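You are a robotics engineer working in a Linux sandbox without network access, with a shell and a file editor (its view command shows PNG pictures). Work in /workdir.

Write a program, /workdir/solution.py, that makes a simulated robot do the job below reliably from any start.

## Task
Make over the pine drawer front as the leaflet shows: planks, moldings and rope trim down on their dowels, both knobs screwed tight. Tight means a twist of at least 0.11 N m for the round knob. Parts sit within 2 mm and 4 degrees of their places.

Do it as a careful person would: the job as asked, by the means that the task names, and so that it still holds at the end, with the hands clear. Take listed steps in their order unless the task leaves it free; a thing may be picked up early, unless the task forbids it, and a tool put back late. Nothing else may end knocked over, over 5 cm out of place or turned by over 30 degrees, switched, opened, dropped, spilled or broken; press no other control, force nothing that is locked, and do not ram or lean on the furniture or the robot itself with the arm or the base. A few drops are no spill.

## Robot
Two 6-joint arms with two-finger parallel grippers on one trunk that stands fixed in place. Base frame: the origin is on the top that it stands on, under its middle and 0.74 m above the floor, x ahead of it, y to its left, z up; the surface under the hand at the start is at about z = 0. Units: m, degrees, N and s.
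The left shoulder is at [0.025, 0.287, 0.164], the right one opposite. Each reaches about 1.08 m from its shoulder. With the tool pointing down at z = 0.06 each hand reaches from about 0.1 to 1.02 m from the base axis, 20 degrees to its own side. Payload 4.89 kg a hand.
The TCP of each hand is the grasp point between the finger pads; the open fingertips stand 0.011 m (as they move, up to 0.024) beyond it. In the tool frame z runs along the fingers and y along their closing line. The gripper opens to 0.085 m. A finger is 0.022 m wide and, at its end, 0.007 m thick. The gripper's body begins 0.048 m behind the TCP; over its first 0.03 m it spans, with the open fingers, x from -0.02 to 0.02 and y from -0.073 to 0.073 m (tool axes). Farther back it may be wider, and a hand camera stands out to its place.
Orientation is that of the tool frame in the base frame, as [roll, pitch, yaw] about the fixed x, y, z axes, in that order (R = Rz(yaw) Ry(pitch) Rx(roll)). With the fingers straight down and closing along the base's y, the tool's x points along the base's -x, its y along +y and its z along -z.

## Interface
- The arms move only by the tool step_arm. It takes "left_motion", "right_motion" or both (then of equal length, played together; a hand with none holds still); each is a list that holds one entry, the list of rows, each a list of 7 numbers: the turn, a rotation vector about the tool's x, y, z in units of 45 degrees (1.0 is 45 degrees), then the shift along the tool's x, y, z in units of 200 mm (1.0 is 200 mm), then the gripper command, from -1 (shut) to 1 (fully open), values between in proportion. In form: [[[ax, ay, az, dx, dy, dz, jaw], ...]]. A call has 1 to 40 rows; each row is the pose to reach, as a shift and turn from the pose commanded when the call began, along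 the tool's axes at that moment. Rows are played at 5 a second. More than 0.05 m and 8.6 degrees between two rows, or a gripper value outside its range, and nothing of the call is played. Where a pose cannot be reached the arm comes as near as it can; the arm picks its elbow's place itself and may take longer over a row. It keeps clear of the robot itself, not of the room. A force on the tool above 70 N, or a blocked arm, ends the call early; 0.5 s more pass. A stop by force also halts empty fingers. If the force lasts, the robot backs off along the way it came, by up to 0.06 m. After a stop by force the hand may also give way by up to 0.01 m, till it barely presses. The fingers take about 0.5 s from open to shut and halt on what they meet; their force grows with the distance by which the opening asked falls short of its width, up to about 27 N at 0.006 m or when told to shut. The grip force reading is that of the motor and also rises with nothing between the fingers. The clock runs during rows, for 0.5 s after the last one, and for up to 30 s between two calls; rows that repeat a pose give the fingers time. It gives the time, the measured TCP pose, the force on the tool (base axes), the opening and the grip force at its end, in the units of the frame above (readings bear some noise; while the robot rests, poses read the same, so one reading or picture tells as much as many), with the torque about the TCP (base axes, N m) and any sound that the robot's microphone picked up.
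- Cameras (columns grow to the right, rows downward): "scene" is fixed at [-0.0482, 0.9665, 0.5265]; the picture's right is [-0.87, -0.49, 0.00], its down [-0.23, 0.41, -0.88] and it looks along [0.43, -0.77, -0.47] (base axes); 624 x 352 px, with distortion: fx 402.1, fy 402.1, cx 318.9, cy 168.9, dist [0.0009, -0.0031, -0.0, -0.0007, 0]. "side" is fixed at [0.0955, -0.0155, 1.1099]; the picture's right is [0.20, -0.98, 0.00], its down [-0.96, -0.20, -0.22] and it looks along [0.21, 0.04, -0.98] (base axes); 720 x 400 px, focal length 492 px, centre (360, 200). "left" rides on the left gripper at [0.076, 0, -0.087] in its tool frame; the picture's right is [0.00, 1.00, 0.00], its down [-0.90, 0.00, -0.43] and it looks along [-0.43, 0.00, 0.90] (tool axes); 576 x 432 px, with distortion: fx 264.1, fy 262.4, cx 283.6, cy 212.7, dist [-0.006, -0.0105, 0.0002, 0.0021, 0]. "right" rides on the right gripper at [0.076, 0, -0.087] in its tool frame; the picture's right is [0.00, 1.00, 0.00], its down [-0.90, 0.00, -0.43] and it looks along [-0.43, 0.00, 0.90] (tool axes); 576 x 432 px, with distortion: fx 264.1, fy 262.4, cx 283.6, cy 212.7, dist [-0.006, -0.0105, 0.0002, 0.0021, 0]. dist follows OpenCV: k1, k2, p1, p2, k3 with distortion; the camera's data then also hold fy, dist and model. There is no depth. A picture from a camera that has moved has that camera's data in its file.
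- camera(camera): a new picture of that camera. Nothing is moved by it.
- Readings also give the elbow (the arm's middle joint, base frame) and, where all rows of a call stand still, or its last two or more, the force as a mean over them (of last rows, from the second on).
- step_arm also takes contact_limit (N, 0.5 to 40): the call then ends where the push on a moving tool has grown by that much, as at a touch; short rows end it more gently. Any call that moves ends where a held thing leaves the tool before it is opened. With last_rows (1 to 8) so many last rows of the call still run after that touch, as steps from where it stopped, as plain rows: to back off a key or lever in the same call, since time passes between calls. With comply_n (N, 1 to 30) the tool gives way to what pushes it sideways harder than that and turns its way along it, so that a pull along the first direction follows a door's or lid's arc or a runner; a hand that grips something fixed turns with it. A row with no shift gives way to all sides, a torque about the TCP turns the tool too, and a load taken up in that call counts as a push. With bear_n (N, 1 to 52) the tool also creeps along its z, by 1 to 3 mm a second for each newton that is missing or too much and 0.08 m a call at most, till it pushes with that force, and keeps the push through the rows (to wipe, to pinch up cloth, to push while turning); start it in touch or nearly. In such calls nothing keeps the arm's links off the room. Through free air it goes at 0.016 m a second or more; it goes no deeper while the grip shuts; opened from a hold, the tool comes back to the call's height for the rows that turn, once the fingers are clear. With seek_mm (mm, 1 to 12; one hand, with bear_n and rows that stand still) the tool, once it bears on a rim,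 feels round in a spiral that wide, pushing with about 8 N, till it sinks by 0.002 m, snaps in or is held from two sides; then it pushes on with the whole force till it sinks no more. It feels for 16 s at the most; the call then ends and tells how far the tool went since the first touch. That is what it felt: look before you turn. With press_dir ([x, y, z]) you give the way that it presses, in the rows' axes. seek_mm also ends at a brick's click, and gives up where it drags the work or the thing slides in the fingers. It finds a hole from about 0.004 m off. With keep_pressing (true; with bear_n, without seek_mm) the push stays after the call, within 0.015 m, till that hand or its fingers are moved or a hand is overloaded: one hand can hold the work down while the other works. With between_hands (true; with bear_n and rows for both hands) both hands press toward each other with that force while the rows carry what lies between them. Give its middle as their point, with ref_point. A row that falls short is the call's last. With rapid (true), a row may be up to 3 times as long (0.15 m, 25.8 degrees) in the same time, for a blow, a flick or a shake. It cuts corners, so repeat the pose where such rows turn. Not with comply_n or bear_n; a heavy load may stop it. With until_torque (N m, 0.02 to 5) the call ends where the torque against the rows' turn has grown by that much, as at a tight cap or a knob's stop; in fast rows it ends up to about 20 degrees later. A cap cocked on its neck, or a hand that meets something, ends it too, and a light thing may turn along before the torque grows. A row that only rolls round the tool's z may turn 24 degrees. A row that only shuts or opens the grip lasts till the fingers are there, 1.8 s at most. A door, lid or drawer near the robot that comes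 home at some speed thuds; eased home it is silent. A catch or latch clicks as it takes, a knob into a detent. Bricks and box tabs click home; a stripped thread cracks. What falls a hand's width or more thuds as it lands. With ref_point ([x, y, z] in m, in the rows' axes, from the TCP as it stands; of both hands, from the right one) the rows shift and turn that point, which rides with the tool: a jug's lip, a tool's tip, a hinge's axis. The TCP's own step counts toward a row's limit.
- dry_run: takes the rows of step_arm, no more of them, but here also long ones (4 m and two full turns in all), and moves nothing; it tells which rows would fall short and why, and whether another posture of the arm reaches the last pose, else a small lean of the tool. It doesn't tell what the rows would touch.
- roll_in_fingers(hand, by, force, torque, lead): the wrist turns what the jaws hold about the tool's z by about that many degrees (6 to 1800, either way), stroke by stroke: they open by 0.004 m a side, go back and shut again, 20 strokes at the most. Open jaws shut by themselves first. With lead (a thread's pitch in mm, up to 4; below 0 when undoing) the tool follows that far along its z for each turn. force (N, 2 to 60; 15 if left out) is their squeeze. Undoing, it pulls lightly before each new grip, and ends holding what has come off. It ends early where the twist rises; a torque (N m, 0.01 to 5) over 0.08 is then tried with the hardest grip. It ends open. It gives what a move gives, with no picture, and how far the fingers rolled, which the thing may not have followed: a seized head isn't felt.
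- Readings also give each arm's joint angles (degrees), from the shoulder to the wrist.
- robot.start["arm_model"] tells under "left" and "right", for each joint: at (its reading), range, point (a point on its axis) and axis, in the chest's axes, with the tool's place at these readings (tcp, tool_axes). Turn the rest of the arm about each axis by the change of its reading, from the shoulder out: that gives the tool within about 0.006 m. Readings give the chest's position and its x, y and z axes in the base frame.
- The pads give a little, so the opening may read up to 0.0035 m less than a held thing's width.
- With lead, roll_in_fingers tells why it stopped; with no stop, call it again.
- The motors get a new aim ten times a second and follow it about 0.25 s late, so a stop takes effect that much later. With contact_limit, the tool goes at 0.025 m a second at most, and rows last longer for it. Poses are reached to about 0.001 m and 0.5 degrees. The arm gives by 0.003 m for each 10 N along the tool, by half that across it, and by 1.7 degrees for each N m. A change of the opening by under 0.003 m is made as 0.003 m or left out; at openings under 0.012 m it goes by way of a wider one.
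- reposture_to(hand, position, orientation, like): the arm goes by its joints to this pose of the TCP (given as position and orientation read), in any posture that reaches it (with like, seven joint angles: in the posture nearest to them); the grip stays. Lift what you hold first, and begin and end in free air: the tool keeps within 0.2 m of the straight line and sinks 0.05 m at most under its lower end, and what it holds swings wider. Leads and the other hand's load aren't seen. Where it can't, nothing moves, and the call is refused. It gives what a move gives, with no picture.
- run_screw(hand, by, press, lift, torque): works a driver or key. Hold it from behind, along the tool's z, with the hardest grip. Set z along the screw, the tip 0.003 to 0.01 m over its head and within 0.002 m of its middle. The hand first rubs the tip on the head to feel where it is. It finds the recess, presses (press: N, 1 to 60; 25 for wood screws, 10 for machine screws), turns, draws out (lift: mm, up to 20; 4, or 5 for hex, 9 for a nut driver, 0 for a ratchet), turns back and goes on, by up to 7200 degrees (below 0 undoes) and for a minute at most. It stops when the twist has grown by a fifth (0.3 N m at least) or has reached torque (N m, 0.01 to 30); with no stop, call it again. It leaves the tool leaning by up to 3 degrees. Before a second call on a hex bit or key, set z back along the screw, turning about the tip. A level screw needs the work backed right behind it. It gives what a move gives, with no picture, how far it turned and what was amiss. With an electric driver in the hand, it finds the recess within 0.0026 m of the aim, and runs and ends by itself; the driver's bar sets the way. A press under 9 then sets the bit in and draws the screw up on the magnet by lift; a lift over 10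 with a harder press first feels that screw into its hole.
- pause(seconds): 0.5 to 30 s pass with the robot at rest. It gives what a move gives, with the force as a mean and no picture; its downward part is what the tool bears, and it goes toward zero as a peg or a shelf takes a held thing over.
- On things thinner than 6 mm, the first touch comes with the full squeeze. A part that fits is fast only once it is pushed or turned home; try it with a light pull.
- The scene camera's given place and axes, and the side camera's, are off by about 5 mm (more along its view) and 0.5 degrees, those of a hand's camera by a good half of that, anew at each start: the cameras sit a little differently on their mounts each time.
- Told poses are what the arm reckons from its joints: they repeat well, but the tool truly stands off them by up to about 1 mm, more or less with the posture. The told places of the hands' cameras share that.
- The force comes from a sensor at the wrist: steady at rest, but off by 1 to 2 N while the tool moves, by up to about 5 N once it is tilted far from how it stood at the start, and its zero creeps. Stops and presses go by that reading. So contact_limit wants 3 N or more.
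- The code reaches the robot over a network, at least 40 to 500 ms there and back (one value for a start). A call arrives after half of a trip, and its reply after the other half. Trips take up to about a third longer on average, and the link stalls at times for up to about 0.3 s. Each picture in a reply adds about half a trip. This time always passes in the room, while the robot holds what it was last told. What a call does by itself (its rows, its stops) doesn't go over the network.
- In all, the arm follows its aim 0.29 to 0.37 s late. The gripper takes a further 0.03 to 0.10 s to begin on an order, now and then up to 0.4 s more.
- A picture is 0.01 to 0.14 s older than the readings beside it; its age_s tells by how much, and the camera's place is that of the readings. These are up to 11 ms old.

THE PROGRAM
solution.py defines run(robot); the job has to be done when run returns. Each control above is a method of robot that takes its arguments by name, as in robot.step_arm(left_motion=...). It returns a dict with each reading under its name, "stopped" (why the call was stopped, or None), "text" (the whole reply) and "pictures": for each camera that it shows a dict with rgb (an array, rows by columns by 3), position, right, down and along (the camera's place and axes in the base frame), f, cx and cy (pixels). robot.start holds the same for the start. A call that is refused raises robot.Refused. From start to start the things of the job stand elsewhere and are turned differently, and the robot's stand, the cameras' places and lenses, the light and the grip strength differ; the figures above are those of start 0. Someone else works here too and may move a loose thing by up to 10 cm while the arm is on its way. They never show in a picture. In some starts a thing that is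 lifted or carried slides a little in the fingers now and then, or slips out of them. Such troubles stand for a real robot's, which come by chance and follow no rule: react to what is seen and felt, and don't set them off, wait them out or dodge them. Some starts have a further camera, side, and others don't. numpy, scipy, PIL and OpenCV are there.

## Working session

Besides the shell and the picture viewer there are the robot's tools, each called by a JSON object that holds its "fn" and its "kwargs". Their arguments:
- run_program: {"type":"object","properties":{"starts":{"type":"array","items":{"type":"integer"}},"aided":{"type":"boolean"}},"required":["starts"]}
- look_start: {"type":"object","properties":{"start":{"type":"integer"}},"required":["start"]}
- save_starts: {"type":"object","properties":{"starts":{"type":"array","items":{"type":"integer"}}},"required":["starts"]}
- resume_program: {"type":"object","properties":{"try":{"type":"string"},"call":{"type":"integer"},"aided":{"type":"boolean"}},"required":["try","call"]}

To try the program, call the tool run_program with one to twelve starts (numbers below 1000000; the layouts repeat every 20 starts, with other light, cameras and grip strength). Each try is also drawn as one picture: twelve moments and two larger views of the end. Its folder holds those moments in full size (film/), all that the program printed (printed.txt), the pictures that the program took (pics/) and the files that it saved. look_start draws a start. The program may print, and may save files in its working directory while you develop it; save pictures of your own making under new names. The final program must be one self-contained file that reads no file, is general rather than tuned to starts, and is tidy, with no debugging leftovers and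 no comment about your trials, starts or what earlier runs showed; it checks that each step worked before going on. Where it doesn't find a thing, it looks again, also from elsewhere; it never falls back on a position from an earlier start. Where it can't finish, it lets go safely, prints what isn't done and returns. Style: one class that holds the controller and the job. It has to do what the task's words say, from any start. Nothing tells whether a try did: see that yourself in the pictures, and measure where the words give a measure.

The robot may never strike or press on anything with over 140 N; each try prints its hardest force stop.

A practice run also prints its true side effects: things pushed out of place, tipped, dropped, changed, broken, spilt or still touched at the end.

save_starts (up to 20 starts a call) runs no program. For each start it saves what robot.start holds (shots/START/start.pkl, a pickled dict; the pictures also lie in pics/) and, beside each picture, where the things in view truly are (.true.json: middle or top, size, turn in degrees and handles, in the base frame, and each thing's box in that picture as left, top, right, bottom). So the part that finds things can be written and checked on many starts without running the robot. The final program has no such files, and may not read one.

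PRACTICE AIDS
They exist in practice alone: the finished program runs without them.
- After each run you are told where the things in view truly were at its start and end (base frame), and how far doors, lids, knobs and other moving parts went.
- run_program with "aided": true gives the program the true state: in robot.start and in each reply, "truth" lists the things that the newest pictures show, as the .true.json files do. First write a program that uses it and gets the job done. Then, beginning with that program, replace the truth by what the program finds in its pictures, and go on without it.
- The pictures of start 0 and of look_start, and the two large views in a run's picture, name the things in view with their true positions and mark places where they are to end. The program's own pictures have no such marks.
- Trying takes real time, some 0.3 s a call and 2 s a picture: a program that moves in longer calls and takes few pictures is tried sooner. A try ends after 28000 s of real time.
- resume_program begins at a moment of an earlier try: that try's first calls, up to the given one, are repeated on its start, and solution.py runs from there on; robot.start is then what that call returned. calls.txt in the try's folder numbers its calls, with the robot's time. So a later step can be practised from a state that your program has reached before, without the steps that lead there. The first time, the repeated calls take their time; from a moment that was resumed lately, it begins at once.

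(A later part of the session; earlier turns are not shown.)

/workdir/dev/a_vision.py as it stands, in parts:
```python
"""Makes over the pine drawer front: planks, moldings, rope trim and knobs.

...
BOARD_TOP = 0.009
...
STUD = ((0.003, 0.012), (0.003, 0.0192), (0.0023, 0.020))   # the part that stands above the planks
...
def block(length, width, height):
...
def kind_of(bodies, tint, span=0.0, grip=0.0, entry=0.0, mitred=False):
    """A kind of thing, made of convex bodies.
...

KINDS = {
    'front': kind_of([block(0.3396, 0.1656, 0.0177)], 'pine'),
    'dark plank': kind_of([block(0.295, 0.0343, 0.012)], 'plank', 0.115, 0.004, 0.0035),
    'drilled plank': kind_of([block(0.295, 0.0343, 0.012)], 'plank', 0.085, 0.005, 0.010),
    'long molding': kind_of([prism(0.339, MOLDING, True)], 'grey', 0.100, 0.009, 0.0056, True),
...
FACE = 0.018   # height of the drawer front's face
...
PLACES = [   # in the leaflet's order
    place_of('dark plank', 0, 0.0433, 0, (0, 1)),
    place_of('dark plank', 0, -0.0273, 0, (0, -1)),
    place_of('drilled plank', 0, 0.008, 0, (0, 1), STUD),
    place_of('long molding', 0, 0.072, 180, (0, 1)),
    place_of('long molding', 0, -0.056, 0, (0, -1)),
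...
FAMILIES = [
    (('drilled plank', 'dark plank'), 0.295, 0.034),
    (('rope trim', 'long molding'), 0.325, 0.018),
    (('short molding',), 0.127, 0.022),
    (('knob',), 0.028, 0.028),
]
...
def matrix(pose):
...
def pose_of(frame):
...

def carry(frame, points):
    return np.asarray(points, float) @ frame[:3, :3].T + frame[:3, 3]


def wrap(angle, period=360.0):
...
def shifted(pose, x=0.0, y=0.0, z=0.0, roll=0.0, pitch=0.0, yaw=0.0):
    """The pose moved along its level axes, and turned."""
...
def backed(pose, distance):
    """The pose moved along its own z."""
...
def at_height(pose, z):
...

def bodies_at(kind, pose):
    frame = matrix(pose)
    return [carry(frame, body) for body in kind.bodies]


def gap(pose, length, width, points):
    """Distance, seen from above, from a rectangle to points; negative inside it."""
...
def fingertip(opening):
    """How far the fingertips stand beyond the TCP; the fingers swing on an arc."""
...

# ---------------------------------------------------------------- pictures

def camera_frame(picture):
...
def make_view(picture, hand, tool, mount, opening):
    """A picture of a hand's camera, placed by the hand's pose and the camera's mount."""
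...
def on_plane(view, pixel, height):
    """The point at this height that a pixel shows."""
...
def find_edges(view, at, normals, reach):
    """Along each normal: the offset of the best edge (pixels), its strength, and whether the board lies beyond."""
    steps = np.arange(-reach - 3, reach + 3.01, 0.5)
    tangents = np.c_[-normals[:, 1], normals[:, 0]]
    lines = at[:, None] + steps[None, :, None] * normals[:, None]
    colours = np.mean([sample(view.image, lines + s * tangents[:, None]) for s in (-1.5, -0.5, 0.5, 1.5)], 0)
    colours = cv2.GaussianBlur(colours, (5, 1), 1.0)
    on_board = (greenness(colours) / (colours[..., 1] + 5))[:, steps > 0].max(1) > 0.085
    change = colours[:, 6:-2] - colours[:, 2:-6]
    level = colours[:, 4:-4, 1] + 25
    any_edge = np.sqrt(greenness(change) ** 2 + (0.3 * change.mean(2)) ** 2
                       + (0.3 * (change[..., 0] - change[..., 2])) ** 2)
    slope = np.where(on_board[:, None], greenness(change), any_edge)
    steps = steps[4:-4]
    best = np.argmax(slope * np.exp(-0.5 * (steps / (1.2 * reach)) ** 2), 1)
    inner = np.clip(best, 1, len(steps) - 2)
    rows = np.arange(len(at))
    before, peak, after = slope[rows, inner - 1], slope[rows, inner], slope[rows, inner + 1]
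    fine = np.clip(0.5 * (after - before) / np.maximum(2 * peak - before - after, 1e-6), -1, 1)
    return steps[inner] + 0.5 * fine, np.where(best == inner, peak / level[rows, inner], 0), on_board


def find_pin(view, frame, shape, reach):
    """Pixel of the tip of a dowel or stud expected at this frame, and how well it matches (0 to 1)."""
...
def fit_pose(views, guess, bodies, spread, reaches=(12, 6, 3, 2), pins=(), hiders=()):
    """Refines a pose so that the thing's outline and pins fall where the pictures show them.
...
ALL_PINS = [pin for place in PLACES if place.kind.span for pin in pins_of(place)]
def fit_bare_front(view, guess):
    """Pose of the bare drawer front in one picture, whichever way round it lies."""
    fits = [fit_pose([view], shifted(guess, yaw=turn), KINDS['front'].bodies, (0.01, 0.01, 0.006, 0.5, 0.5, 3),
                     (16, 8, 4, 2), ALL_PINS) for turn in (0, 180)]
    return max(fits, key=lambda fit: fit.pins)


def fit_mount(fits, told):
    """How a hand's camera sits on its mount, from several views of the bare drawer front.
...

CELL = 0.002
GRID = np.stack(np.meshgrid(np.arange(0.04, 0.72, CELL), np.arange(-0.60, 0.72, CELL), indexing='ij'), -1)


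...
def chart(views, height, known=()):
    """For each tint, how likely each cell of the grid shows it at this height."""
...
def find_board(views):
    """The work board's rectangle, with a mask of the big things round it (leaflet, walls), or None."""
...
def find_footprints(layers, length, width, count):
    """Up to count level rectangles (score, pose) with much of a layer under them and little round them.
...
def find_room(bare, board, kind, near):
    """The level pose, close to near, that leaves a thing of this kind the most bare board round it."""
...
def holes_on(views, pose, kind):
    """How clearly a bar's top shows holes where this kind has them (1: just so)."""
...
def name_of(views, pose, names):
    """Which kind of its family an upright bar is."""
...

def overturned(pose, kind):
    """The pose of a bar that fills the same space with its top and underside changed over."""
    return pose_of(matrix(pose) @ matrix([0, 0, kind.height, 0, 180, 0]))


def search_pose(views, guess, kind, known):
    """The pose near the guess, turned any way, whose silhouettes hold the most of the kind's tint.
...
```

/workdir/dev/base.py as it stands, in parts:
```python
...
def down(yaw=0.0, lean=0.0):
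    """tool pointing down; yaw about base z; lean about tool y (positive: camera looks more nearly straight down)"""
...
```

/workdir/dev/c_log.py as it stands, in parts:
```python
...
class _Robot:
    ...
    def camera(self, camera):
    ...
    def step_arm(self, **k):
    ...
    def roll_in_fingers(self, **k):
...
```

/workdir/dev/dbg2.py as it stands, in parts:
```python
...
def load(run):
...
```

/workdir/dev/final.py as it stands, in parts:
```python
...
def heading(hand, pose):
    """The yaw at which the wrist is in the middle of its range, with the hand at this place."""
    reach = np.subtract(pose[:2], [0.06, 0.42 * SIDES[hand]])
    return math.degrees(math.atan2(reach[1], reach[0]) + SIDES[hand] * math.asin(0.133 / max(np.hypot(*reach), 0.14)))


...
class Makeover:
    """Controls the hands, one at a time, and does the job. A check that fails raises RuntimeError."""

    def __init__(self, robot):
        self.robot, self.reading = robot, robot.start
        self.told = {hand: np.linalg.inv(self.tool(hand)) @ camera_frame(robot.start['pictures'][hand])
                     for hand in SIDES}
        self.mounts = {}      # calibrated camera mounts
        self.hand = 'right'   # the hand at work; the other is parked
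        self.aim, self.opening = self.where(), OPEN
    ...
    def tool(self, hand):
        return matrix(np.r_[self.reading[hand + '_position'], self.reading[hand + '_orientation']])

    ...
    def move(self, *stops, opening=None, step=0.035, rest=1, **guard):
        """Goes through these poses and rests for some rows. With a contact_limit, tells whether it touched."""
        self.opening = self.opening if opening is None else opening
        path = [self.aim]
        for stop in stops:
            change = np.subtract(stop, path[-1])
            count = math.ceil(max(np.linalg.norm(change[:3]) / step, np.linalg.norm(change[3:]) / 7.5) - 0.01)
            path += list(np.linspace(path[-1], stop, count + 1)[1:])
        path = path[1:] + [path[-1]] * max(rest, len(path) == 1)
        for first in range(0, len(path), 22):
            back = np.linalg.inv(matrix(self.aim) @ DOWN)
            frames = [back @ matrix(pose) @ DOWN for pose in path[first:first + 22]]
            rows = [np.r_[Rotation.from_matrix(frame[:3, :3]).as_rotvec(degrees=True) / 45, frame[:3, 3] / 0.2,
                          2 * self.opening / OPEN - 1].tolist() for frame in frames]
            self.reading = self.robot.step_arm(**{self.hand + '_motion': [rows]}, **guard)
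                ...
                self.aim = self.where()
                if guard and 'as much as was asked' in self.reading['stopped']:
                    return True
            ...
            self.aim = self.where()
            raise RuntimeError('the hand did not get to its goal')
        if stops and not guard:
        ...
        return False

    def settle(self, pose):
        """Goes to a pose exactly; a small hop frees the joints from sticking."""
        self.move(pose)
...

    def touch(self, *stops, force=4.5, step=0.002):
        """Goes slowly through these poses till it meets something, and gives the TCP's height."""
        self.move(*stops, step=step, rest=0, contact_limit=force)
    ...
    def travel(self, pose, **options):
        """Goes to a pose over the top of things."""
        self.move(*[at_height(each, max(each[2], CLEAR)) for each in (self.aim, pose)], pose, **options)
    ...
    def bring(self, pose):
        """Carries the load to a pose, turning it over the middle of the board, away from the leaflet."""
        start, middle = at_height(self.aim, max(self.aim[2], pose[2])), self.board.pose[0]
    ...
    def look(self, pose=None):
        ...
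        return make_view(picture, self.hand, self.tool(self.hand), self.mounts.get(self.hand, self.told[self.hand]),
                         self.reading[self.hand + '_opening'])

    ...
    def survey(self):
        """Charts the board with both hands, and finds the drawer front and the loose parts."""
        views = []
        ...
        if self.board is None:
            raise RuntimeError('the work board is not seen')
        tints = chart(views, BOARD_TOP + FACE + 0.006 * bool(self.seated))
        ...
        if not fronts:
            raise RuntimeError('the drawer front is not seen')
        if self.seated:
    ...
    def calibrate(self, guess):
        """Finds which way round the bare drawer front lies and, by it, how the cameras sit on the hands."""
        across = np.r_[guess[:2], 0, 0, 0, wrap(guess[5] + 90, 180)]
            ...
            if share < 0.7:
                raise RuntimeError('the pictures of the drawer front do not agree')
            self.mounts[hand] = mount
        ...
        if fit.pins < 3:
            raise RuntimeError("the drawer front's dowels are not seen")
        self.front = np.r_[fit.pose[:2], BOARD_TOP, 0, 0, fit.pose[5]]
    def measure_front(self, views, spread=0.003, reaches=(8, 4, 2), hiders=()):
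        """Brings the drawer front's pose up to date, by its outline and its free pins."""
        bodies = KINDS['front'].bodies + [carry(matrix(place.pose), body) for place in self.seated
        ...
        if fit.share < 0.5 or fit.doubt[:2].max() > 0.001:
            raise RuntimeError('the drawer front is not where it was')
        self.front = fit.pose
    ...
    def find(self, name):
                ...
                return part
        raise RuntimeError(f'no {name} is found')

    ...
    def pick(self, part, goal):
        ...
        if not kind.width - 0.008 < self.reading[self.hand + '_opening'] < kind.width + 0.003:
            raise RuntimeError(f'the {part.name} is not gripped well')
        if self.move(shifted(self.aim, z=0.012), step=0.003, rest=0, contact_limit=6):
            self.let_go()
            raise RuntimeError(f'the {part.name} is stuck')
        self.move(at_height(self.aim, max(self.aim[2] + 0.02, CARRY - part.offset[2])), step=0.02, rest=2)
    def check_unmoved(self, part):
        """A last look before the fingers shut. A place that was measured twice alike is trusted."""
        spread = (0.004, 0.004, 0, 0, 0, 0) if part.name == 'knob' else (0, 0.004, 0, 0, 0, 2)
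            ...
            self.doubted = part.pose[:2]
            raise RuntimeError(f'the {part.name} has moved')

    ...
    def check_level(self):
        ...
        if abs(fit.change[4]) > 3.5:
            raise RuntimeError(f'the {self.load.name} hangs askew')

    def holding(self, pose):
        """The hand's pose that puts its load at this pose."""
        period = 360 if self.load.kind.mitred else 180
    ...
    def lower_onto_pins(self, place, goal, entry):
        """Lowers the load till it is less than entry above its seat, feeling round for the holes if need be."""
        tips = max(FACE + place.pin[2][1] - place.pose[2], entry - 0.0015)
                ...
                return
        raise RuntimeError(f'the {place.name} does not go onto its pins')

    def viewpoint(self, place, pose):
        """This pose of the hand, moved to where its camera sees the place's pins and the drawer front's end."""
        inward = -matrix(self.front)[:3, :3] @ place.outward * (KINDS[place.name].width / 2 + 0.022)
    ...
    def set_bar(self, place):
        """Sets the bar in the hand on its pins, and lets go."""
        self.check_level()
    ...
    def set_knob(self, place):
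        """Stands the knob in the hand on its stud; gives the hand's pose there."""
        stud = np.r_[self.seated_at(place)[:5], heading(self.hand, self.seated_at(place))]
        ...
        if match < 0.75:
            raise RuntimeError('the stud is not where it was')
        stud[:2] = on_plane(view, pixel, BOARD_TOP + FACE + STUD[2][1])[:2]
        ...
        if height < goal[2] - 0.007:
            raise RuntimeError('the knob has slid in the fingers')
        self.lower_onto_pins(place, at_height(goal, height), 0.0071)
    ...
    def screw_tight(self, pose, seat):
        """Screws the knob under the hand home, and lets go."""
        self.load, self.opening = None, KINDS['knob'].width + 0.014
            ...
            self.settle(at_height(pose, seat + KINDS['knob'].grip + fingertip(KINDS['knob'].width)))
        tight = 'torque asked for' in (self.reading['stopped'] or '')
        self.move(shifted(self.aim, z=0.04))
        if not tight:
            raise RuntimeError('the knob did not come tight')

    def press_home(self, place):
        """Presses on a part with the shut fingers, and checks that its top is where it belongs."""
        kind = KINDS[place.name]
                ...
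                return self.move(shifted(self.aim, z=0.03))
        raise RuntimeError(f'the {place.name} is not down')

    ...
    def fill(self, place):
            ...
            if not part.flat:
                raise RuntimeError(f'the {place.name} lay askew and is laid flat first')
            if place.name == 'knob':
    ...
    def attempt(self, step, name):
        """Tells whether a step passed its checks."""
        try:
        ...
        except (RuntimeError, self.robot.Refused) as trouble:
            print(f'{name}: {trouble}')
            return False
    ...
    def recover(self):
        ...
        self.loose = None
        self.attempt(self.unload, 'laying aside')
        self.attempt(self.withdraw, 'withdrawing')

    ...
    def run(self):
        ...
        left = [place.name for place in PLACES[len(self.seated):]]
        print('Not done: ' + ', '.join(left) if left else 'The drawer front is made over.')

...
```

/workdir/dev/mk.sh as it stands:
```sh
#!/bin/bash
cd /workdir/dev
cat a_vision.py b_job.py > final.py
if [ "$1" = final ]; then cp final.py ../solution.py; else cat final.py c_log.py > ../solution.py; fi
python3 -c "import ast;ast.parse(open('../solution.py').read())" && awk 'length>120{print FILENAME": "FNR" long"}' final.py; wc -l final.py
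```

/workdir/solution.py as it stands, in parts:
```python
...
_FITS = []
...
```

```bash
cd /workdir/dev && cat > b_job.py <<'EOF'


# ---------------------------------------------------------------- the arms

DOWN = np.diag([-1.0, 1.0, -1.0, 1.0])   # from a hand's pose to its tool frame
SIDES = {'left': 1, 'right': -1}
PARKED = {'left': (0.50, 0.30, 0.56, 0, 0, 0), 'right': (0.50, -0.32, 0.55, 0, 0, 0)}
OPEN = 0.085
CAMERA = 0.076   # how far a hand's camera stands behind its TCP
CLEAR = 0.11     # a TCP this high passes over all that is on the board
CARRY = 0.062    # height of a carried part's underside

SURVEYS = [   # (x, y on the hand's own side, z) of the pictures that chart the board
    [(0.46, 0.36, 0.25), (0.46, 0.10, 0.25), (0.30, 0.10, 0.25), (0.30, 0.36, 0.25)],
    [(0.52, 0.41, 0.31), (0.52, 0.20, 0.31), (0.40, 0.03, 0.28), (0.27, 0.20, 0.28), (0.30, 0.41, 0.28)],
]
SIGHTINGS = [   # (x, y, z, pitch, yaw) over the drawer front, to calibrate a camera
    (0.05, 0, 0.165, 25, 0), (0.02, -0.1, 0.095, 0, 0), (0, -0.07, 0.095, 0, 90),
    (0, 0.07, 0.095, 0, -90), (0.02, 0.1, 0.095, 0, 0),
]
GRIPS = (0, 0, 0.2, -0.2)   # where a bar is gripped, in lengths from its middle, after so many missed grips
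PROBES = [(0, 0), (0.0017, 0), (-0.0017, 0), (0, 0.0013), (0, -0.0013), (0.0034, 0), (-0.0034, 0)]
TIGHT = 0.18     # N m, with a margin over the 0.11 that is asked for
ATTEMPTS = 12


def heading(hand, pose):
    """The yaw at which the wrist is in the middle of its range, with the hand at this place."""
    reach = np.subtract(pose[:2], [0.06, 0.42 * SIDES[hand]])
    return math.degrees(math.atan2(reach[1], reach[0]) + SIDES[hand] * math.asin(0.133 / max(np.hypot(*reach), 0.14)))


def facing(hand, pose, either_way=False):
    """The pose, or also its like turned end for end, with the yaw at which the wrist is turned least."""
    middle = heading(hand, pose)
    if either_way and abs(wrap(pose[5] - middle)) > 90:
        pose = end_for_end(pose)
    return np.r_[pose[:5], middle + wrap(pose[5] - middle)]


class Makeover:
    """Controls the hands, one at a time, and does the job. A check that fails raises RuntimeError."""

    def __init__(self, robot):
        self.robot, self.reading = robot, robot.start
        self.told = {hand: np.linalg.inv(self.tool(hand)) @ camera_frame(robot.start['pictures'][hand])
                     for hand in SIDES}
        self.mounts = {}      # calibrated camera mounts
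        self.hand = 'right'   # the hand at work
        self.aim, self.openings = self.where(), dict.fromkeys(SIDES, OPEN)
        self.board = self.front = self.bare = None
        self.loose = None     # charted parts; None while the chart is out of date
        self.load = None      # the part in the hand
        self.doubted = np.zeros(2)
        self.surveys = self.missed = 0
        self.seated = []

    # ------------------------------------------------------------ moving

    def tool(self, hand):
        return matrix(np.r_[self.reading[hand + '_position'], self.reading[hand + '_orientation']])

    def where(self):
        return facing(self.hand, pose_of(self.tool(self.hand) @ DOWN))

    def gape(self):
        return self.reading[self.hand + '_opening']

    def move(self, *stops, opening=None, step=0.035, rest=1, **guard):
        """Goes through these poses and rests for some rows. With a contact_limit, tells whether it touched."""
        if opening is not None:
            self.openings[self.hand] = opening
        path = [self.aim]
        for stop in stops:
            change = np.subtract(stop, path[-1])
            count = math.ceil(max(np.linalg.norm(change[:3]) / step, np.linalg.norm(change[3:]) / 7) - 0.01)
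            path += list(np.linspace(path[-1], stop, count + 1)[1:])
        path = path[1:] + [path[-1]] * max(rest, len(path) == 1)
        for first in range(0, len(path), 22):
            back = np.linalg.inv(matrix(self.aim) @ DOWN)
            frames = [back @ matrix(pose) @ DOWN for pose in path[first:first + 22]]
            rows = [np.r_[Rotation.from_matrix(frame[:3, :3]).as_rotvec(degrees=True) / 45, frame[:3, 3] / 0.2,
                          2 * self.openings[self.hand] / OPEN - 1].tolist() for frame in frames]
            self.reading = self.robot.step_arm(**{self.hand + '_motion': [rows]}, **guard)
            self.aim = path[first + len(rows) - 1]
            if self.reading['stopped']:
                self.aim = self.where()
                if guard and 'as much as was asked' in self.reading['stopped']:
                    return True
                raise RuntimeError(self.reading['stopped'])
        error = self.where() - self.aim
        if np.linalg.norm(error[:3]) > 0.006 or np.abs(error[3:]).max() > 3:
            self.aim = self.where()
        elif stops and not guard:
            self.aim = self.aim + 0.3 * error   # learns the arm's steady offset
        return False

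    def settle(self, pose):
        """Goes to a pose exactly; a small hop frees the joints from sticking."""
        self.move(pose)
        for _ in range(4):
            error = self.where() - pose
            if np.linalg.norm(error[:3]) > 0.006 or np.abs(error[3:]).max() > 3:
                raise RuntimeError('the hand did not get to its goal')
            if np.abs(error[:2]).max() < 0.0003 and np.abs(error[3:]).max() < 0.16:
                return
            self.aim = self.aim + 0.5 * error
            self.move(shifted(pose, z=0.003), pose)

    def touch(self, *stops, force=4.5, step=0.002):
        """Goes slowly through these poses till it meets something, and gives the TCP's height."""
        self.move(*stops, step=step, rest=0, contact_limit=force)
        return self.where()[2]

    def travel(self, pose, **options):
        """Goes to a pose over the top of things."""
        self.move(*[at_height(each, max(each[2], CLEAR)) for each in (self.aim, pose)], pose, **options)

    def change_hands(self):
        self.hand = 'left' if self.hand == 'right' else 'right'
        self.aim = self.where()

    def use(self, hand):
        if hand != self.hand:
            self.travel(PARKED[self.hand])
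            self.change_hands()

    def bring(self, pose):
        """Carries the load to a pose, turning it over the middle of the board, away from the leaflet."""
        start, middle = at_height(self.aim, max(self.aim[2], pose[2])), self.board.pose[0]
        end = at_height(pose, start[2])
        self.move(start, np.r_[middle, start[1:]], np.r_[middle, end[1:]], end, pose, rest=2)

    # ------------------------------------------------------------ looking

    def look(self, pose=None):
        """A view from where the hand is, or from as near this pose as the wall and the leaning leaflet allow."""
        if pose is not None:
            x, y, z = pose[:3]
            if self.board:
                y, z = max(y, self.board.pose[1] - 0.5), max(z, 0.085 + 1.55 * (x - self.board.pose[0] - 0.175))
            self.travel(np.r_[x, y, z, pose[3:]], opening=OPEN, rest=2)
        picture = self.robot.camera(camera=self.hand)['pictures'][self.hand]
        return make_view(picture, self.hand, self.tool(self.hand), self.mounts.get(self.hand, self.told[self.hand]),
                         self.gape())

    def seated_at(self, place):
        return compose(self.front, place.pose)

    def known(self):
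        """Tints and bodies of the parts that are in their places."""
        return [(place.kind.tint, body) for place in self.seated
                for body in bodies_at(place.kind, self.seated_at(place))]

    def off_board(self, point):
        return gap(self.board.pose, self.board.length, self.board.width, point)

    def off_front(self, point):
        return gap(self.front, FRONT.length, FRONT.width, point)

    def room_at(self, pose):
        """How much of the board round this spot is bare."""
        return self.bare[np.linalg.norm(GRID - pose[:2], axis=2) < 0.014].sum()

    def survey(self):
        """Charts the board with both hands, and finds the drawer front and the loose parts."""
        views = []
        for hand in sorted(SIDES, key=lambda each: each != self.hand):
            self.use(hand)
            views += [self.look([x, 0.03 + SIDES[hand] * y, z, 0, 0, 0]) for x, y, z in SURVEYS[self.surveys % 2]]
        self.surveys += 1
        self.board = find_board(views) or self.board
        if self.board is None:
            raise RuntimeError('the work board is not seen')
        tints = chart(views, BOARD_TOP + FACE + 0.006 * bool(self.seated))
        solid = tints['pine'] + bool(self.seated) * (tints['plank'] + tints['grey'])
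        fronts = find_footprints({BOARD_TOP: solid * ~self.board.foreign}, FRONT.length, FRONT.width, 1)
        if not fronts:
            raise RuntimeError('the drawer front is not seen')
        guess = fronts[0][1]
        if self.front is None:
            self.calibrate(guess)
            for view in views:
                view.camera = view.tool @ self.mounts[view.hand]
        else:
            self.front = np.r_[guess[:5], self.front[5] + wrap(guess[5] - self.front[5], 180)]
            self.measure_front(views, 0.01, (10, 6, 3, 2))
        self.take_stock(views)

    def calibrate(self, guess):
        """Finds which way round the bare drawer front lies and, by it, how the cameras sit on the hands."""
        across = np.r_[guess[:2], 0, 0, 0, wrap(guess[5] + 90, 180)]
        for hand in sorted(SIDES.keys() - self.mounts.keys(), key=lambda each: each != self.hand):
            self.use(hand)
            fits = [fit_bare_front(self.look(shifted(across, x, y, z, 0, pitch, yaw)), guess)
                    for x, y, z, pitch, yaw in SIGHTINGS]
            mount, guess, share = fit_mount(fits, self.told[hand])
            if share < 0.7:
                raise RuntimeError('the pictures of the drawer front do not agree')
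            self.mounts[hand] = mount
        fit = fit_bare_front(self.look(shifted(across, 0.02, 0, 0.15)), guess)
        if fit.pins < 3:
            raise RuntimeError("the drawer front's dowels are not seen")
        self.front = level(at_height(fit.pose, BOARD_TOP))

    def measure_front(self, views, spread=0.003, reaches=(8, 4, 2), hiders=()):
        """Brings the drawer front's pose up to date, by its outline and its free pins."""
        bodies = FRONT.bodies + [body for place in self.seated for body in bodies_at(place.kind, place.pose)]
        fit = fit_pose(views, self.front, bodies, (spread, spread, 0, 0, 0, 300 * spread), reaches, ALL_PINS, hiders)
        if fit.share < 0.5 or fit.doubt[:2].max() > 0.001:
            raise RuntimeError('the drawer front is not where it was')
        self.front = fit.pose

    def take_stock(self, views):
        """Lists what may be loose parts, also on top of the drawer front, and charts the bare board."""
        charts = {z: chart(views, z + 0.011, self.known()) for z in BOARD_TOP + np.array([0, FACE, FACE + 0.015])}
        unexplained = 1.0 * ~self.board.foreign
        self.loose = []
        for names, length, width in FAMILIES:
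            kind = KINDS[names[-1]]
            count = sum(place.name in names for place in PLACES[len(self.seated):])
            layers = {z: tints[kind.tint] * unexplained * (1 if z == BOARD_TOP else self.off_front(GRID) < 0.1)
                      for z, tints in charts.items()}
            for score, pose in find_footprints(layers, length, width, count + bool(count)):
                if self.off_front(pose) > 0:
                    pose[2] = BOARD_TOP
                self.loose.append(SimpleNamespace(names=names, name=name_of(views, pose, names), pose=pose,
                                                  score=score))
                if score > CLEARLY:
                    unexplained[gap(pose, kind.length, kind.width, GRID) < 0.002] = 0
        ground = cv2.blur(charts[BOARD_TOP]['board'] + charts[BOARD_TOP]['table'], (3, 3))
        self.bare = (ground > 0.5) & (self.off_front(GRID) > 0)

    def inspect(self, charted):
        """Measures a charted part from four sides; gives None if it isn't there."""
        over = facing(self.hand, at_height(charted.pose, CLEAR), either_way=True)
        reach = max(KINDS[charted.name].length / 2 - 0.03, 0.05)
        views = [self.look(shifted(over, CAMERA + x * reach, y * 0.11)) for x, y in ((-1, -1), (-1, 1), (1, 1), (1, -1))]
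        supported = self.off_board(charted.pose) < -0.012
        return identify(views, charted.pose, charted.names, self.known(), supported)

    def find(self, name):
        """Measures charted parts till one is of this kind: first one on the drawer front, then the likeliest."""
        def promise(charted):
            in_the_way = self.off_front(charted.pose) < 0.01 and charted.score > CLEARLY
            return charted.score + 0.5 * (charted.name == name) + in_the_way
        for charted in sorted((each for each in self.loose if name in each.names), key=promise, reverse=True):
            self.use('left' if charted.pose[1] > self.board.pose[1] + 0.12 else 'right')
            part = self.inspect(charted)
            if part and part.name == name:
                self.loose = [other for other in self.loose if other is not charted]
                return part
        raise RuntimeError(f'no {name} is found')

    # ------------------------------------------------------------ picking up

    def knob_grip(self, part):
        """Where to grip a knob's head, the width there, and how far short of that the hand may stop."""
        head, axis = backed(part.pose, 0.026)[:3], matrix(part.pose)[:3, 2]
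        if axis[2] > 0.8:
            def room(yaw):
                return min(self.room_at(shifted(np.r_[head, 0, 0, yaw], y=side * 0.034)) for side in (-1, 1))
            pose = facing(self.hand, np.r_[head, 0, 0, max(range(0, 180, 15), key=room)], either_way=True)
        else:   # leaning toward its head, the hand has less far to swing to stand it up
            pose = facing(self.hand, np.r_[head, 0, 0, math.degrees(math.atan2(-axis[1], -axis[0])) * (axis[2] > -0.9)])
            pose[4] = -30 * (self.off_board(shifted(pose, -0.12)) < 0)
        return backed(pose, fingertip(part.kind.width) - 0.006), part.kind.width, 0.005

    def bar_grip(self, part, goal):
        """Where to grip a bar, so that the wrist can turn it to the goal; else as knob_grip."""
        kind = part.kind
        pose = facing(self.hand, middle_of(kind, part.pose) * [1, 1, 1, 0, 1, 1], either_way=True)
        if kind.mitred and part.flat:
            def strain(grip):
                return max(abs(wrap(each[5] + grip[5] - part.pose[5] - heading(self.hand, each)))
                           for each in (pose, goal))
            pose = min(pose, end_for_end(pose), key=strain)
        corners = np.vstack(bodies_at(kind, relative(pose, part.pose)))
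        low, high = corners.min(0), corners.max(0)
        width, tips = high[1] - low[1], low[2] + (kind.grip if part.flat else 0.002)
        grip = [GRIPS[self.missed % len(GRIPS)] * kind.length, (low[1] + high[1]) / 2, tips + fingertip(width), 0, 0, 0]
        return facing(self.hand, compose(pose, grip)), width, high[2] - 0.005 - tips

    def pick(self, part, goal):
        """Takes a part and lifts it; tells whether it is held as it has to be for fitting."""
        pose, width, slack = self.bar_grip(part, goal) if part.kind.span else self.knob_grip(part)
        self.missed += 1
        self.travel(backed(pose, 0.045), opening=width + 0.012)
        self.touch(pose, step=0.005)
        short = relative(pose, self.where())[2]
        if short > max(slack, 0.003):
            self.move(backed(self.aim, 0.003))
            self.check_unmoved(part)
            self.drag_clear(part, pose)
            raise RuntimeError(f'the fingers had no room beside the {part.name}')
        self.settle(backed(pose, max(short - 0.0005, 0)))
        self.check_unmoved(part)
        self.move(opening=0 if part.kind.span else width - 0.003, rest=4)
        self.note_grasp(part, part.pose)
        if self.gape() < (0.01 if part.kind.span else width - 0.0025):
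            self.let_go()
            raise RuntimeError(f'the {part.name} is not gripped well')
        if self.move(shifted(self.aim, z=0.012), step=0.003, rest=0, contact_limit=6):
            self.let_go()
            raise RuntimeError(f'the {part.name} is stuck')
        self.move(self.carrying(self.aim, max(CARRY, self.load_corners(self.aim)[:, 2].min() + 0.02)), step=0.02, rest=2)
        self.bare |= gap(part.pose, part.kind.length, part.kind.width, GRID) < 0.006
        self.bare &= self.off_front(GRID) > 0
        self.missed = 0
        return part.flat and short < 0.003 and self.held_as_noted()

    def check_unmoved(self, part):
        """A last look before the fingers shut. A place that was measured twice alike is trusted."""
        if not part.flat or np.linalg.norm(self.doubted - part.pose[:2]) < 0.002:
            return
        spread = (0, 0.004, 0, 0, 0, 2) if part.kind.span else (0.004, 0.004, 0, 0, 0, 0)
        fit = fit_pose([self.look()], part.pose, part.kind.bodies, spread, (16, 8, 4, 2))
        swing = math.radians(fit.change[5]) * part.kind.length / 2
        if fit.share < 0.4 or np.abs([*fit.change[:2], swing]).max() > 0.0015:
            self.doubted, self.missed = part.pose[:2], 0
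            raise RuntimeError(f'the {part.name} has moved')

    def drag_clear(self, part, grip):
        """Presses on a part with the shut fingers and draws it a little toward the side with more room."""
        middle = middle_of(part.kind, part.pose)
        top = np.r_[middle[:2], middle[2] + fingertip(0), 0, 0, grip[5]]
        side = max((-1, 1), key=lambda each: self.room_at(shifted(top, y=each * (part.kind.width / 2 + 0.018))))
        self.move(shifted(self.aim, z=0.035))
        self.move(shifted(top, z=0.04), opening=0, rest=3)
        if self.move(top, step=0.003, rest=0, contact_limit=3):
            self.move(shifted(self.aim, y=side * 0.016), step=0.002, bear_n=4)
            self.aim = self.where()

    def note_grasp(self, part, pose):
        """Notes how a part that had this pose sits in the fingers, which square it up as they shut."""
        middle = relative(self.where(), middle_of(part.kind, pose))
        if part.kind.span:
            middle[3:] = 90 * np.round(middle[3:] / 90)
        else:
            axis = matrix(middle)[:3, 2]
            middle[3:] = 0, math.degrees(math.atan2(axis[0], axis[2])) * (not part.flat), 0
        middle[1] = 0
        part.held, self.load = backed(middle, -part.kind.height / 2), part

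    def load_corners(self, pose):
        """Corners of the load, with the hand at this pose."""
        return np.vstack(bodies_at(self.load.kind, compose(pose, self.load.held)))

    def held_as_noted(self):
        return -0.002 < self.gape() - np.ptp(self.load_corners(np.zeros(6))[:, 1]) < 0.0013

    def carrying(self, pose, height=CARRY):
        """This pose of the hand, raised or lowered till the load's lowest corner is at this height."""
        return shifted(pose, z=height - self.load_corners(pose)[:, 2].min())

    def holding(self, pose):
        """The hand's pose that puts its load at this pose."""
        hand = pose_of(matrix(pose) @ np.linalg.inv(matrix(self.load.held)))
        if not self.load.kind.mitred and abs(wrap(hand[5] - heading(self.hand, pose))) > 90:
            hand = pose_of(matrix(end_for_end(pose)) @ np.linalg.inv(matrix(self.load.held)))
        return facing(self.hand, hand)

    def let_go(self):
        self.move(opening=min(max(self.gape(), 0.006) + 0.009, OPEN), rest=3)
        self.load = None
        self.move(backed(self.aim, 0.03))

    # ------------------------------------------------------------ righting a part

    def hand_over(self):
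        """Passes the bar to the other hand, which takes it by its other two faces: a quarter turn toward upright."""
        part, side = self.load, SIDES[self.hand]
        corners = self.load_corners(np.zeros(6))
        width, height = np.ptp(corners, axis=0)[1:]
        meeting = np.r_[self.board.pose[:2], CLEAR, 0, 0, 25 * side]
        giving = backed(shifted(meeting, roll=-45 * side), -corners[:, 2].min() - height / 2)
        taking = backed(shifted(meeting, -0.05, roll=45 * side),
                        fingertip(height) + max(0.005 - width / 2, width / 2 - 0.014))

        def uprightness(pose):
            return round(matrix(relative(taking, compose(pose, part.held)))[2, 2])
        giving = facing(self.hand, max(giving, end_for_end(giving), key=uprightness))
        self.bring(level(giving))
        self.move(giving)
        bar = compose(self.where(), part.held)
        self.change_hands()
        taken = self.attempt(lambda: self.take_over(taking, height), 'handing over')
        if taken:
            self.note_grasp(part, bar)
            self.change_hands()
        try:
            self.move(opening=self.gape() + 0.016 if taken else OPEN, rest=3)
            self.move(backed(self.aim, 0.1))
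            self.travel(PARKED[self.hand])
        finally:
            self.change_hands()
        self.move(level(self.aim), rest=2)
        if not taken:
            raise RuntimeError(f'the {part.name} was not handed over')

    def take_over(self, pose, width):
        self.move(backed(pose, 0.08), opening=width + 0.02)
        if self.move(pose, step=0.005, contact_limit=5):
            raise RuntimeError('a finger met the part')
        self.move(opening=0, rest=4)
        if abs(self.gape() - width) > 0.004:
            raise RuntimeError('the part is not between the fingers')

    def turn_upright(self):
        """Hands a bar that is held by its middle to and fro till its underside is down."""
        if self.load.kind.span and abs(self.load.held[0]) < 0.01:
            for _ in range(2):
                if matrix(self.load.held)[2, 2] < 0.5 and self.held_as_noted():
                    self.hand_over()

    def lay_aside(self):
        """Lays the load down on a free spot; the hand leans to stand a knob up."""
        part, side = self.load, SIDES[self.hand]
        lean = 0 if part.kind.span else float(np.clip(-part.held[4], -LEAN, LEAN))
        near = self.board.pose + [0, side * 0.3, 0, 0, 0, 0] if abs(lean) > 15 else self.aim
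        spot = facing(self.hand, find_room(self.bare, self.board, part.kind, near), either_way=True)
        if abs(lean) > 15:
            spot[5] = heading(self.hand, spot) - 90 * side * np.sign(lean)
        pose = shifted(spot, pitch=lean)
        pose[:2] += spot[:2] - middle_of(part.kind, compose(pose, part.held))[:2]
        self.bring(self.carrying(level(pose), CARRY + 0.02))
        self.move(self.carrying(pose))
        self.touch(self.carrying(pose, BOARD_TOP - 0.01), force=4, step=0.004)
        self.let_go()

    # ------------------------------------------------------------ fitting a part

    def lower_onto_pins(self, place, goal, entry):
        """Lowers the load till it is less than entry above its seat, feeling round for the holes if need be."""
        tips = max(FACE + place.pin[2][1] - place.pose[2], entry - 0.0015)
        outward = np.r_[matrix(self.front)[:3, :3] @ place.outward, 0, 0, 0]
        for x, y in PROBES:
            pose = shifted(goal, x, y)
            self.move(at_height(self.aim, max(self.aim[2], goal[2] + tips + 0.011)))
            self.settle(shifted(pose, z=tips + 0.011) + 0.003 * outward)
            if self.touch(shifted(pose, z=tips + 0.0015), shifted(pose, z=-0.002)) < goal[2] + entry:
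                return
            if place.kind.span and self.touch(shifted(pose, z=-0.003), force=12) < goal[2] + entry:
                return
        raise RuntimeError(f'the {place.name} does not go onto its pins')

    def viewpoint(self, place, pose):
        """This pose of the hand, moved to where its camera sees the place's pins and the drawer front's end."""
        aside = (place.kind.width / 2 + 0.022) * (1 if place.name == 'rope trim' else -1)
        extent = FRONT.width if place.outward[0] else FRONT.length
        return shifted(pose, 0.1 - extent / 2) + np.r_[matrix(self.front)[:3, :3] @ place.outward * aside, 0, 0, 0]

    def check_level(self):
        """A bar that droops, or hangs to one side of the fingers, cannot be set on its pins."""
        fit = fit_pose([self.look()], compose(self.where(), self.load.held), self.load.kind.bodies,
                       (0, 0.001, 0.002, 0, 4, 1))
        if abs(fit.change[4]) > 3.5:
            raise RuntimeError(f'the {self.load.name} hangs askew')

    def set_bar(self, place):
        """Sets the bar in the hand on its pins, and lets go."""
        self.check_level()
        self.bring(self.viewpoint(place, self.carrying(self.holding(self.seated_at(place)))))
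        self.measure_front([self.look()], hiders=[self.load_corners(self.where())])
        goal = self.holding(self.seated_at(place))
        self.move(at_height(goal, self.aim[2]))
        self.lower_onto_pins(place, goal, place.kind.entry)
        self.let_go()

    def set_knob(self, place):
        """Stands the knob in the hand on its stud; gives the hand's pose there."""
        stud = np.r_[self.seated_at(place)[:5], heading(self.hand, self.seated_at(place))]
        self.bring(shifted(self.holding(stud), 0.04, z=0.045))
        self.move(shifted(self.holding(stud), 0.04, z=0.02), rest=2)
        view = self.look()
        pixel, match = find_pin(view, matrix(at_height(stud, BOARD_TOP + FACE)), STUD, 6)
        if match < 0.75:
            raise RuntimeError('the stud is not where it was')
        stud[:2] = on_plane(view, pixel, BOARD_TOP + FACE + STUD[2][1])[:2]
        goal = self.holding(stud)
        beside = goal + np.r_[matrix(self.front)[:3, 0] * 0.025, 0, 0, 0]
        self.move(at_height(beside, self.aim[2]), shifted(beside, z=0.008))
        height = self.touch(shifted(beside, z=-0.009))
        if height < goal[2] - 0.007:
            raise RuntimeError('the knob has slid in the fingers')
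        self.lower_onto_pins(place, at_height(goal, height), 0.0071)
        return at_height(goal, self.aim[2])

    def screw_tight(self, place, pose):
        """Screws the knob under the hand home, and lets go."""
        knob = place.kind
        self.load, self.openings[self.hand] = None, knob.width + 0.014
        for _ in range(7):
            self.reading = self.robot.roll_in_fingers(hand=self.hand, by=720, force=20, torque=TIGHT, lead=1.0)
            self.aim = self.where()
            if self.reading['stopped']:
                break
            self.settle(at_height(pose, self.seated_at(place)[2] + knob.grip + fingertip(knob.width)))
        tight = 'torque asked for' in (self.reading['stopped'] or '')
        self.move(shifted(self.aim, z=0.04))
        if not tight:
            raise RuntimeError('the knob did not come tight')

    def press_home(self, place):
        """Presses on a part with the shut fingers, and checks that its top is where it belongs."""
        top = shifted(facing(self.hand, self.seated_at(place), either_way=True), z=place.kind.height + fingertip(0))
        reach = place.kind.span + 0.035 * (place.name == 'drilled plank')
        self.travel(shifted(top, -reach, z=0.035), opening=0)
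        for _ in range(2):
            heights = []
            for x in sorted({-reach, reach}):
                self.move(at_height(self.aim, top[2] + 0.035), shifted(top, x, z=0.035), shifted(top, x, z=0.02))
                heights.append(self.touch(shifted(top, x, z=-0.007), force=12 if reach else 5) - top[2])
            if np.abs(heights).max() < 0.0018:
                return self.move(shifted(self.aim, z=0.03))
        self.move(shifted(self.aim, z=0.03))
        raise RuntimeError(f'the {place.name} is not down')

    # ------------------------------------------------------------ the job

    def fetch_and_fit(self, place):
        part, goal = self.find(place.name), self.seated_at(place)
        miss = relative(goal, part.pose)
        if not part.kind.span and np.hypot(*miss[:2]) < 0.004 and matrix(miss)[2, 2] > 0.9:
            pose = self.knob_grip(SimpleNamespace(kind=part.kind, pose=shifted(goal, z=0.003)))[0]
            self.travel(pose, opening=part.kind.width + 0.012)
            self.screw_tight(place, pose)
        elif not self.pick(part, goal):
            self.turn_upright()
            raise RuntimeError(f'the {place.name} lay askew and is laid flat first')
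        elif part.kind.span:
            self.set_bar(place)
        else:
            self.screw_tight(place, self.set_knob(place))
        self.press_home(place)

    def fill(self, place):
        """Gets a part into this place and checks it. A bar that already lies there may only need pressing."""
        if self.loose is None:
            self.survey()
        goal = self.seated_at(place)
        there = place.kind.span and any(place.name in each.names and math.dist(each.pose[:2], goal[:2]) < 0.008
                                        for each in self.loose)
        if not (there and self.attempt(lambda: self.press_home(place), place.name)):
            self.fetch_and_fit(place)
        self.seated.append(place)
        try:
            self.measure_front([self.look(self.viewpoint(place, facing(self.hand, at_height(goal, CLEAR), True)))])
        except RuntimeError:
            self.seated.pop()
            raise

    def attempt(self, step, name):
        """Tells whether a step passed its checks."""
        try:
            step()
        except (RuntimeError, self.robot.Refused) as trouble:
            print(f'{name}: {trouble}')
            return False
        return True

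    def recover(self):
        """Frees the hands and raises them; the board is then charted anew."""
        self.loose = None
        if self.load and self.gape() > 0.01 and 'left the tool' not in (self.reading['stopped'] or ''):
            self.attempt(self.lay_aside, 'laying aside')
        for _ in SIDES:
            self.attempt(self.withdraw, 'withdrawing')
            self.change_hands()

    def withdraw(self):
        if self.load:
            self.let_go()
        if self.aim[2] < PARKED[self.hand][2] - 0.01:
            self.travel(PARKED[self.hand])

    def run(self):
        for place in PLACES:
            for _ in range(ATTEMPTS):
                if self.attempt(lambda: self.fill(place), place.name):
                    break
                self.recover()
            else:
                break
        self.attempt(self.withdraw, 'withdrawing')
        left = [place.name for place in PLACES[len(self.seated):]]
        print('Not done: ' + ', '.join(left) if left else 'The drawer front is made over.')


def run(robot):
    Makeover(robot).run()
EOF
python3 - <<'EOF'
import re
p='/workdir/dev/a_vision.py'; s=open(p).read()
s=s.replace("""    'front': kind_of([block(0.3396, 0.1656, 0.0177)], 'pine'),
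""","")
s=s.replace("""KINDS = {
    'dark plank'""","""FRONT = kind_of([block(0.3396, 0.1656, 0.0177)], 'pine')
KINDS = {
    'dark plank'""")
s=s.replace("KINDS['front']","FRONT")
s=s.replace('''def carry(frame, points):''','''def compose(pose, local):
    return pose_of(matrix(pose) @ matrix(local))


def relative(pose, other):
    """The other pose as seen from the first."""
    return pose_of(np.linalg.inv(matrix(pose)) @ matrix(other))


def carry(frame, points):''')
s=s.replace('''def bodies_at(kind, pose):''','''def level(pose):
    return np.r_[pose[:3], 0, 0, pose[5]]


def end_for_end(pose):
    """The pose turned half way round its own z."""
    return np.r_[pose[:3], -pose[3], -pose[4], pose[5] + 180]


def middle_of(kind, pose):
    return backed(pose, kind.height / 2)


def bodies_at(kind, pose):''')
s=s.replace("""    level = colours[:, 4:-4, 1] + 25""","""    brightness = colours[:, 4:-4, 1] + 25""").replace("peak / level[rows, inner]","peak / brightness[rows, inner]")
s=s.replace('''def overturned(pose, kind):
    """The pose of a bar that fills the same space with its top and underside changed over."""
    return pose_of(matrix(pose) @ matrix([0, 0, kind.height, 0, 180, 0]))
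''','''def rolled(pose, kind, angle):
    """The pose of a bar rolled about its middle; half a turn keeps a mitred bar's long edge where it is."""
    turn = [0, 180, 0] if angle == 180 else [angle, 0, 0]
    return backed(compose(middle_of(kind, pose), [0, 0, 0, *turn]), -kind.height / 2)


def by_holes(views, pose, kind):
    """The pose of a bar rolled till its underside is where the holes show or, if none do, out of sight."""
    poses = [rolled(pose, kind, angle) for angle in ((0, 180) if kind.tint == 'plank' else (0, 180, 90, -90))]
    holes = [holes_on(views, rolled(each, kind, 180), kind) for each in poses]
    if max(holes) > 2 and kind is not KINDS['drilled plank']:
        return poses[np.argmax(holes)]
    return max(poses[:2], key=lambda each: matrix(each)[2, 2])
''')
s+='''

def fit_flat(views, guess, kind):
    """The pose of a part that stands upright on the board near the guess, or None."""
    fits = [fit_pose(views, level(at_height(shifted(guess, yaw=turn), BOARD_TOP)), kind.bodies,
                     (0.02, 0.02, 0, 0, 0, 5 * bool(kind.span)), (14, 8, 4, 2, 2)) for turn in (0, 180)[:1 + kind.mitred]]
    fit = max(fits, key=lambda each: each.share + each.ends)
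    return fit.pose if fit.share > 0.7 and fit.ends > 0.4 else None


def identify(views, guess, names, known, supported):
    """The part of this family near the guess: its name, kind and pose, and whether it lies flat on the board."""
    name = name_of(views, guess, names)
    pose = flat = fit_flat(views, guess, KINDS[name]) if supported and guess[2] <= BOARD_TOP else None
    if pose is None:
        tried = names[:1] if KINDS[name].tint == 'plank' else names
        score, pose, name = max(((*search_pose(views, guess, KINDS[each], known), each) for each in tried),
                                key=lambda found: found[0])
        if score < 300:
            return None
        if KINDS[name].tint == 'plank':
            name = name_of(views, max(pose, rolled(pose, KINDS[name], 180), key=lambda each: matrix(each)[2, 2]), names)
    kind = KINDS[name]
    if kind.span:
        pose = by_holes(views, pose, kind)
    if flat is None and supported and matrix(pose)[2, 2] > 0.9 and pose[2] < BOARD_TOP + 0.008:
        flat = fit_flat(views, pose, kind)
        pose = pose if flat is None else flat
    return SimpleNamespace(name=name, kind=kind, pose=pose, flat=flat is not None and matrix(pose)[2, 2] > 0.9)
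'''
s=s.replace('''CELL = 0.002
''','''CELL = 0.002
CLEARLY = 0.55   # a footprint with this score is more than a chance likeness
''')
open(p,'w').write(s)
p='/workdir/dev/b_job.py'; s=open(p).read()
s=s.replace("""GRIPS = (0""","""LEAN = 48        # how far a hand may lean at the board
GRIPS = (0""")
open(p,'w').write(s)
EOF
```

```text
(no output)
```

```bash
cd /workdir/dev && cat > c_log.py <<'EOF'


# ======================= development logging (not part of the final program)
import pickle as _pickle, time as _time, traceback as _tb
_L = open('log.txt', 'w'); _SHOTS = []; _J = [None]; _FITS = []; _IDS = []
def _mm(p): return np.round(np.asarray(p, float) * [1e3, 1e3, 1e3, 1, 1, 1], 1).tolist()
def _log(*a):
    print('[%.0f]' % _J[0].reading['time'], *a, file=_L, flush=True)
def _wrap(name, after=None):
    f = getattr(Makeover, name)
    def g(self, *a, **k):
        if after is None: _log('>', name, *[getattr(x, 'name', x if isinstance(x, str) else '') for x in a], 'call', self.robot.calls)
        try: r = f(self, *a, **k)
        except RuntimeError as e:
            if not getattr(e, 'told', 0): e.told = 1; _log('  !!', name, e)
            raise
        if after: after(self, r, *a, **k)
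        return r
    setattr(Makeover, name, g)
for _n in 'survey calibrate find pick check_unmoved drag_clear check_level set_bar set_knob screw_tight press_home lay_aside hand_over take_over recover let_go'.split():
    _wrap(_n)
def _after_touch(self, r, *stops, **k):
    h = self.hand; R = self.reading
    _log('  touch', 'above end %.1f' % ((r - stops[-1][2]) * 1e3), 'stopped' if R['stopped'] else 'free', _mm(self.where()), 'off', _mm(self.where() - stops[-1])[:2], R[h + '_wrist_force'], R[h + '_opening'])
_wrap('touch', _after_touch)
_wrap('take_stock', lambda self, r, v: [_log('  stock', c.name, _mm(c.pose), '%.2f' % c.score) for c in self.loose])
_wrap('note_grasp', lambda self, r, part, pose: _log('  held', _mm(part.held), self.gape()))
_wrap('measure_front', lambda self, r, *a, **k: None)
def _truth(p):
    T = [t for s in _SHOTS[-4:] for t in s['truth'] or () if 'front' not in t['name']]
    if not T: return None
    t = min(T[::-1], key=lambda t: math.dist(t['centre'][:2], p[:2])); return t['name'], t['centre'], t['yaw'], t['tilt']
_id = identify
def identify(views, guess, names, known, supported):
    r = _id(views, guess, names, known, supported); t = _truth(r.pose if r else guess)
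    _log('  identified', [v.n for v in views], r and (r.name, _mm(middle_of(r.kind, r.pose)), 'flat' if r.flat else 'ASKEW'), 'truth', t)
    _IDS.append(dict(views=[v.n for v in views], args=(guess, names, known, supported), truth=t, got=r and (r.name, r.pose, r.flat)))
    if r: _FITS.append(dict(views=[v.n for v in views], bodies=r.kind.bodies, pose=r.pose))
    return r
_sp = search_pose
def search_pose(views, guess, kind, known):
    r = _sp(views, guess, kind, known); _log('  search %.0f' % r[0], _mm(middle_of(kind, r[1]))); return r
_fit = fit_pose
def fit_pose(views, guess, bodies, spread, *a, **k):
    f = _fit(views, guess, bodies, spread, *a, **k)
    _log('  fit', [getattr(v, 'n', -1) for v in views], 'chg', _mm(f.change), 'doubt', _mm(f.doubt)[:3], 'share %.2f ends %.2f pins %d' % (f.share, f.ends, f.pins), 'bias %.2f' % getattr(f, 'bias', 0))
    _FITS.append(dict(views=[getattr(v, 'n', -1) for v in views], guess=guess, bodies=bodies, spread=spread, a=a, k=k, pose=f.pose))
    return f
_fm = fit_mount
def fit_mount(fits, told):
    r = _fm(fits, told); _log('  mount', _mm(pose_of(np.linalg.inv(told) @ r[0])), _mm(r[1]), r[2]); return r
_look = Makeover.look
def _look2(self, *a, **k):
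    v = _look(self, *a, **k); v.n = len(_SHOTS) - 1
    _SHOTS[-1].update(hand=self.hand, mount=self.mounts.get(self.hand, self.told[self.hand]), read={k: x for k, x in self.reading.items() if k not in ('pictures', 'text', 'truth')}, seated=len(self.seated), front=self.front)
    return v
Makeover.look = _look2
DROP = {}   # name -> how many test drops
class _Robot:
    def __init__(self, r):
        self.r = r; self.start = r.start; self.Refused = r.Refused; self.calls = 0; self.drop = False
        self.rng = np.random.default_rng(int(r.start['pictures']['left']['rgb'].sum()))
    def camera(self, camera):
        self.calls += 1
        o = self.r.camera(camera=camera); p = dict(o['pictures'][camera]); p['png'] = cv2.imencode('.png', p.pop('rgb'))[1]
        _SHOTS.append(dict(pic=p, truth=o.get('truth'), call=self.calls)); return o
    def step_arm(self, **k):
        self.calls += 1
        if self.drop:
            self.drop = False; key = next(x for x in k if x.endswith('_motion')); rows = k[key][0]
            rows = rows[:self.rng.integers(2, len(rows) + 1)]; w = self.width + 0.012
            rows = rows[:-1] + [rows[-1][:6] + [2 * w / OPEN - 1]] * 3
            o = dict(self.r.step_arm(**{key: [rows]})); o['stopped'] = 'test drop: the held thing left the tool'; return o
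        o = self.r.step_arm(**k)
        for l in o['text'].split('\n'):
            if any(w in l for w in ('sound', 'thud', 'click', 'crack', 'short by', 'heard')): _log('  text', self.calls, l[:200])
        return o
    def roll_in_fingers(self, **k):
        self.calls += 1
        o = self.r.roll_in_fingers(**k); h = k['hand']
        _log('  roll', self.calls, o['stopped'], o.get('fingers rolled'), o[h + '_position'], o[h + '_opening'], [l for l in o['text'].split('\n') if 'sound' in l or 'crack' in l]); return o
_bring = Makeover.bring
def _bring2(self, pose):
    import sys
    if sys._getframe(1).f_code.co_name in ('set_bar', 'set_knob'):
        key = len(self.seated)
        if DROP.get(key, 0) > self.robot.rng.random():
            DROP[key] -= 1; self.robot.drop = True; self.robot.width = self.gape()
    return _bring(self, pose)
Makeover.bring = _bring2
def _save(): _pickle.dump((_SHOTS, _FITS), open('shots.pkl', 'wb')); _pickle.dump(_IDS, open('ids.pkl', 'wb'))
def run(robot):
    R = _Robot(robot); j = _J[0] = Makeover(R)
    _f = j.fill
    def fill(place):
        _log('=== fill', place.name, 'call', R.calls, 'shot', len(_SHOTS)); _f(place)
    j.fill = fill
    try: j.run()
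    finally: _save()
def resumed(R, run, call):
    S, _ = _pickle.load(open('/workdir/runs/%s/shots.pkl' % run, 'rb'))
    S = [s for s in S if 'hand' in s]
    st = dict(R.start); st['pictures'] = {h: R.r.camera(camera=h)['pictures'][h] for h in SIDES}; R.start = st
    j = _J[0] = Makeover(R); R.calls = call + 2
    nxt = next(s for s in S if s['call'] > call); before = [s for s in S if s['call'] <= call]
    for s in before: j.mounts[s['hand']] = s['mount']
    j.front = nxt['front']; j.seated = list(PLACES[:nxt['seated']]); j.hand = before[-1]['hand']; j.aim = j.where()
    return j
EOF
./mk.sh
```

```text
final.py: 633 long
final.py: 895 long
final.py: 963 long
1248 final.py
```

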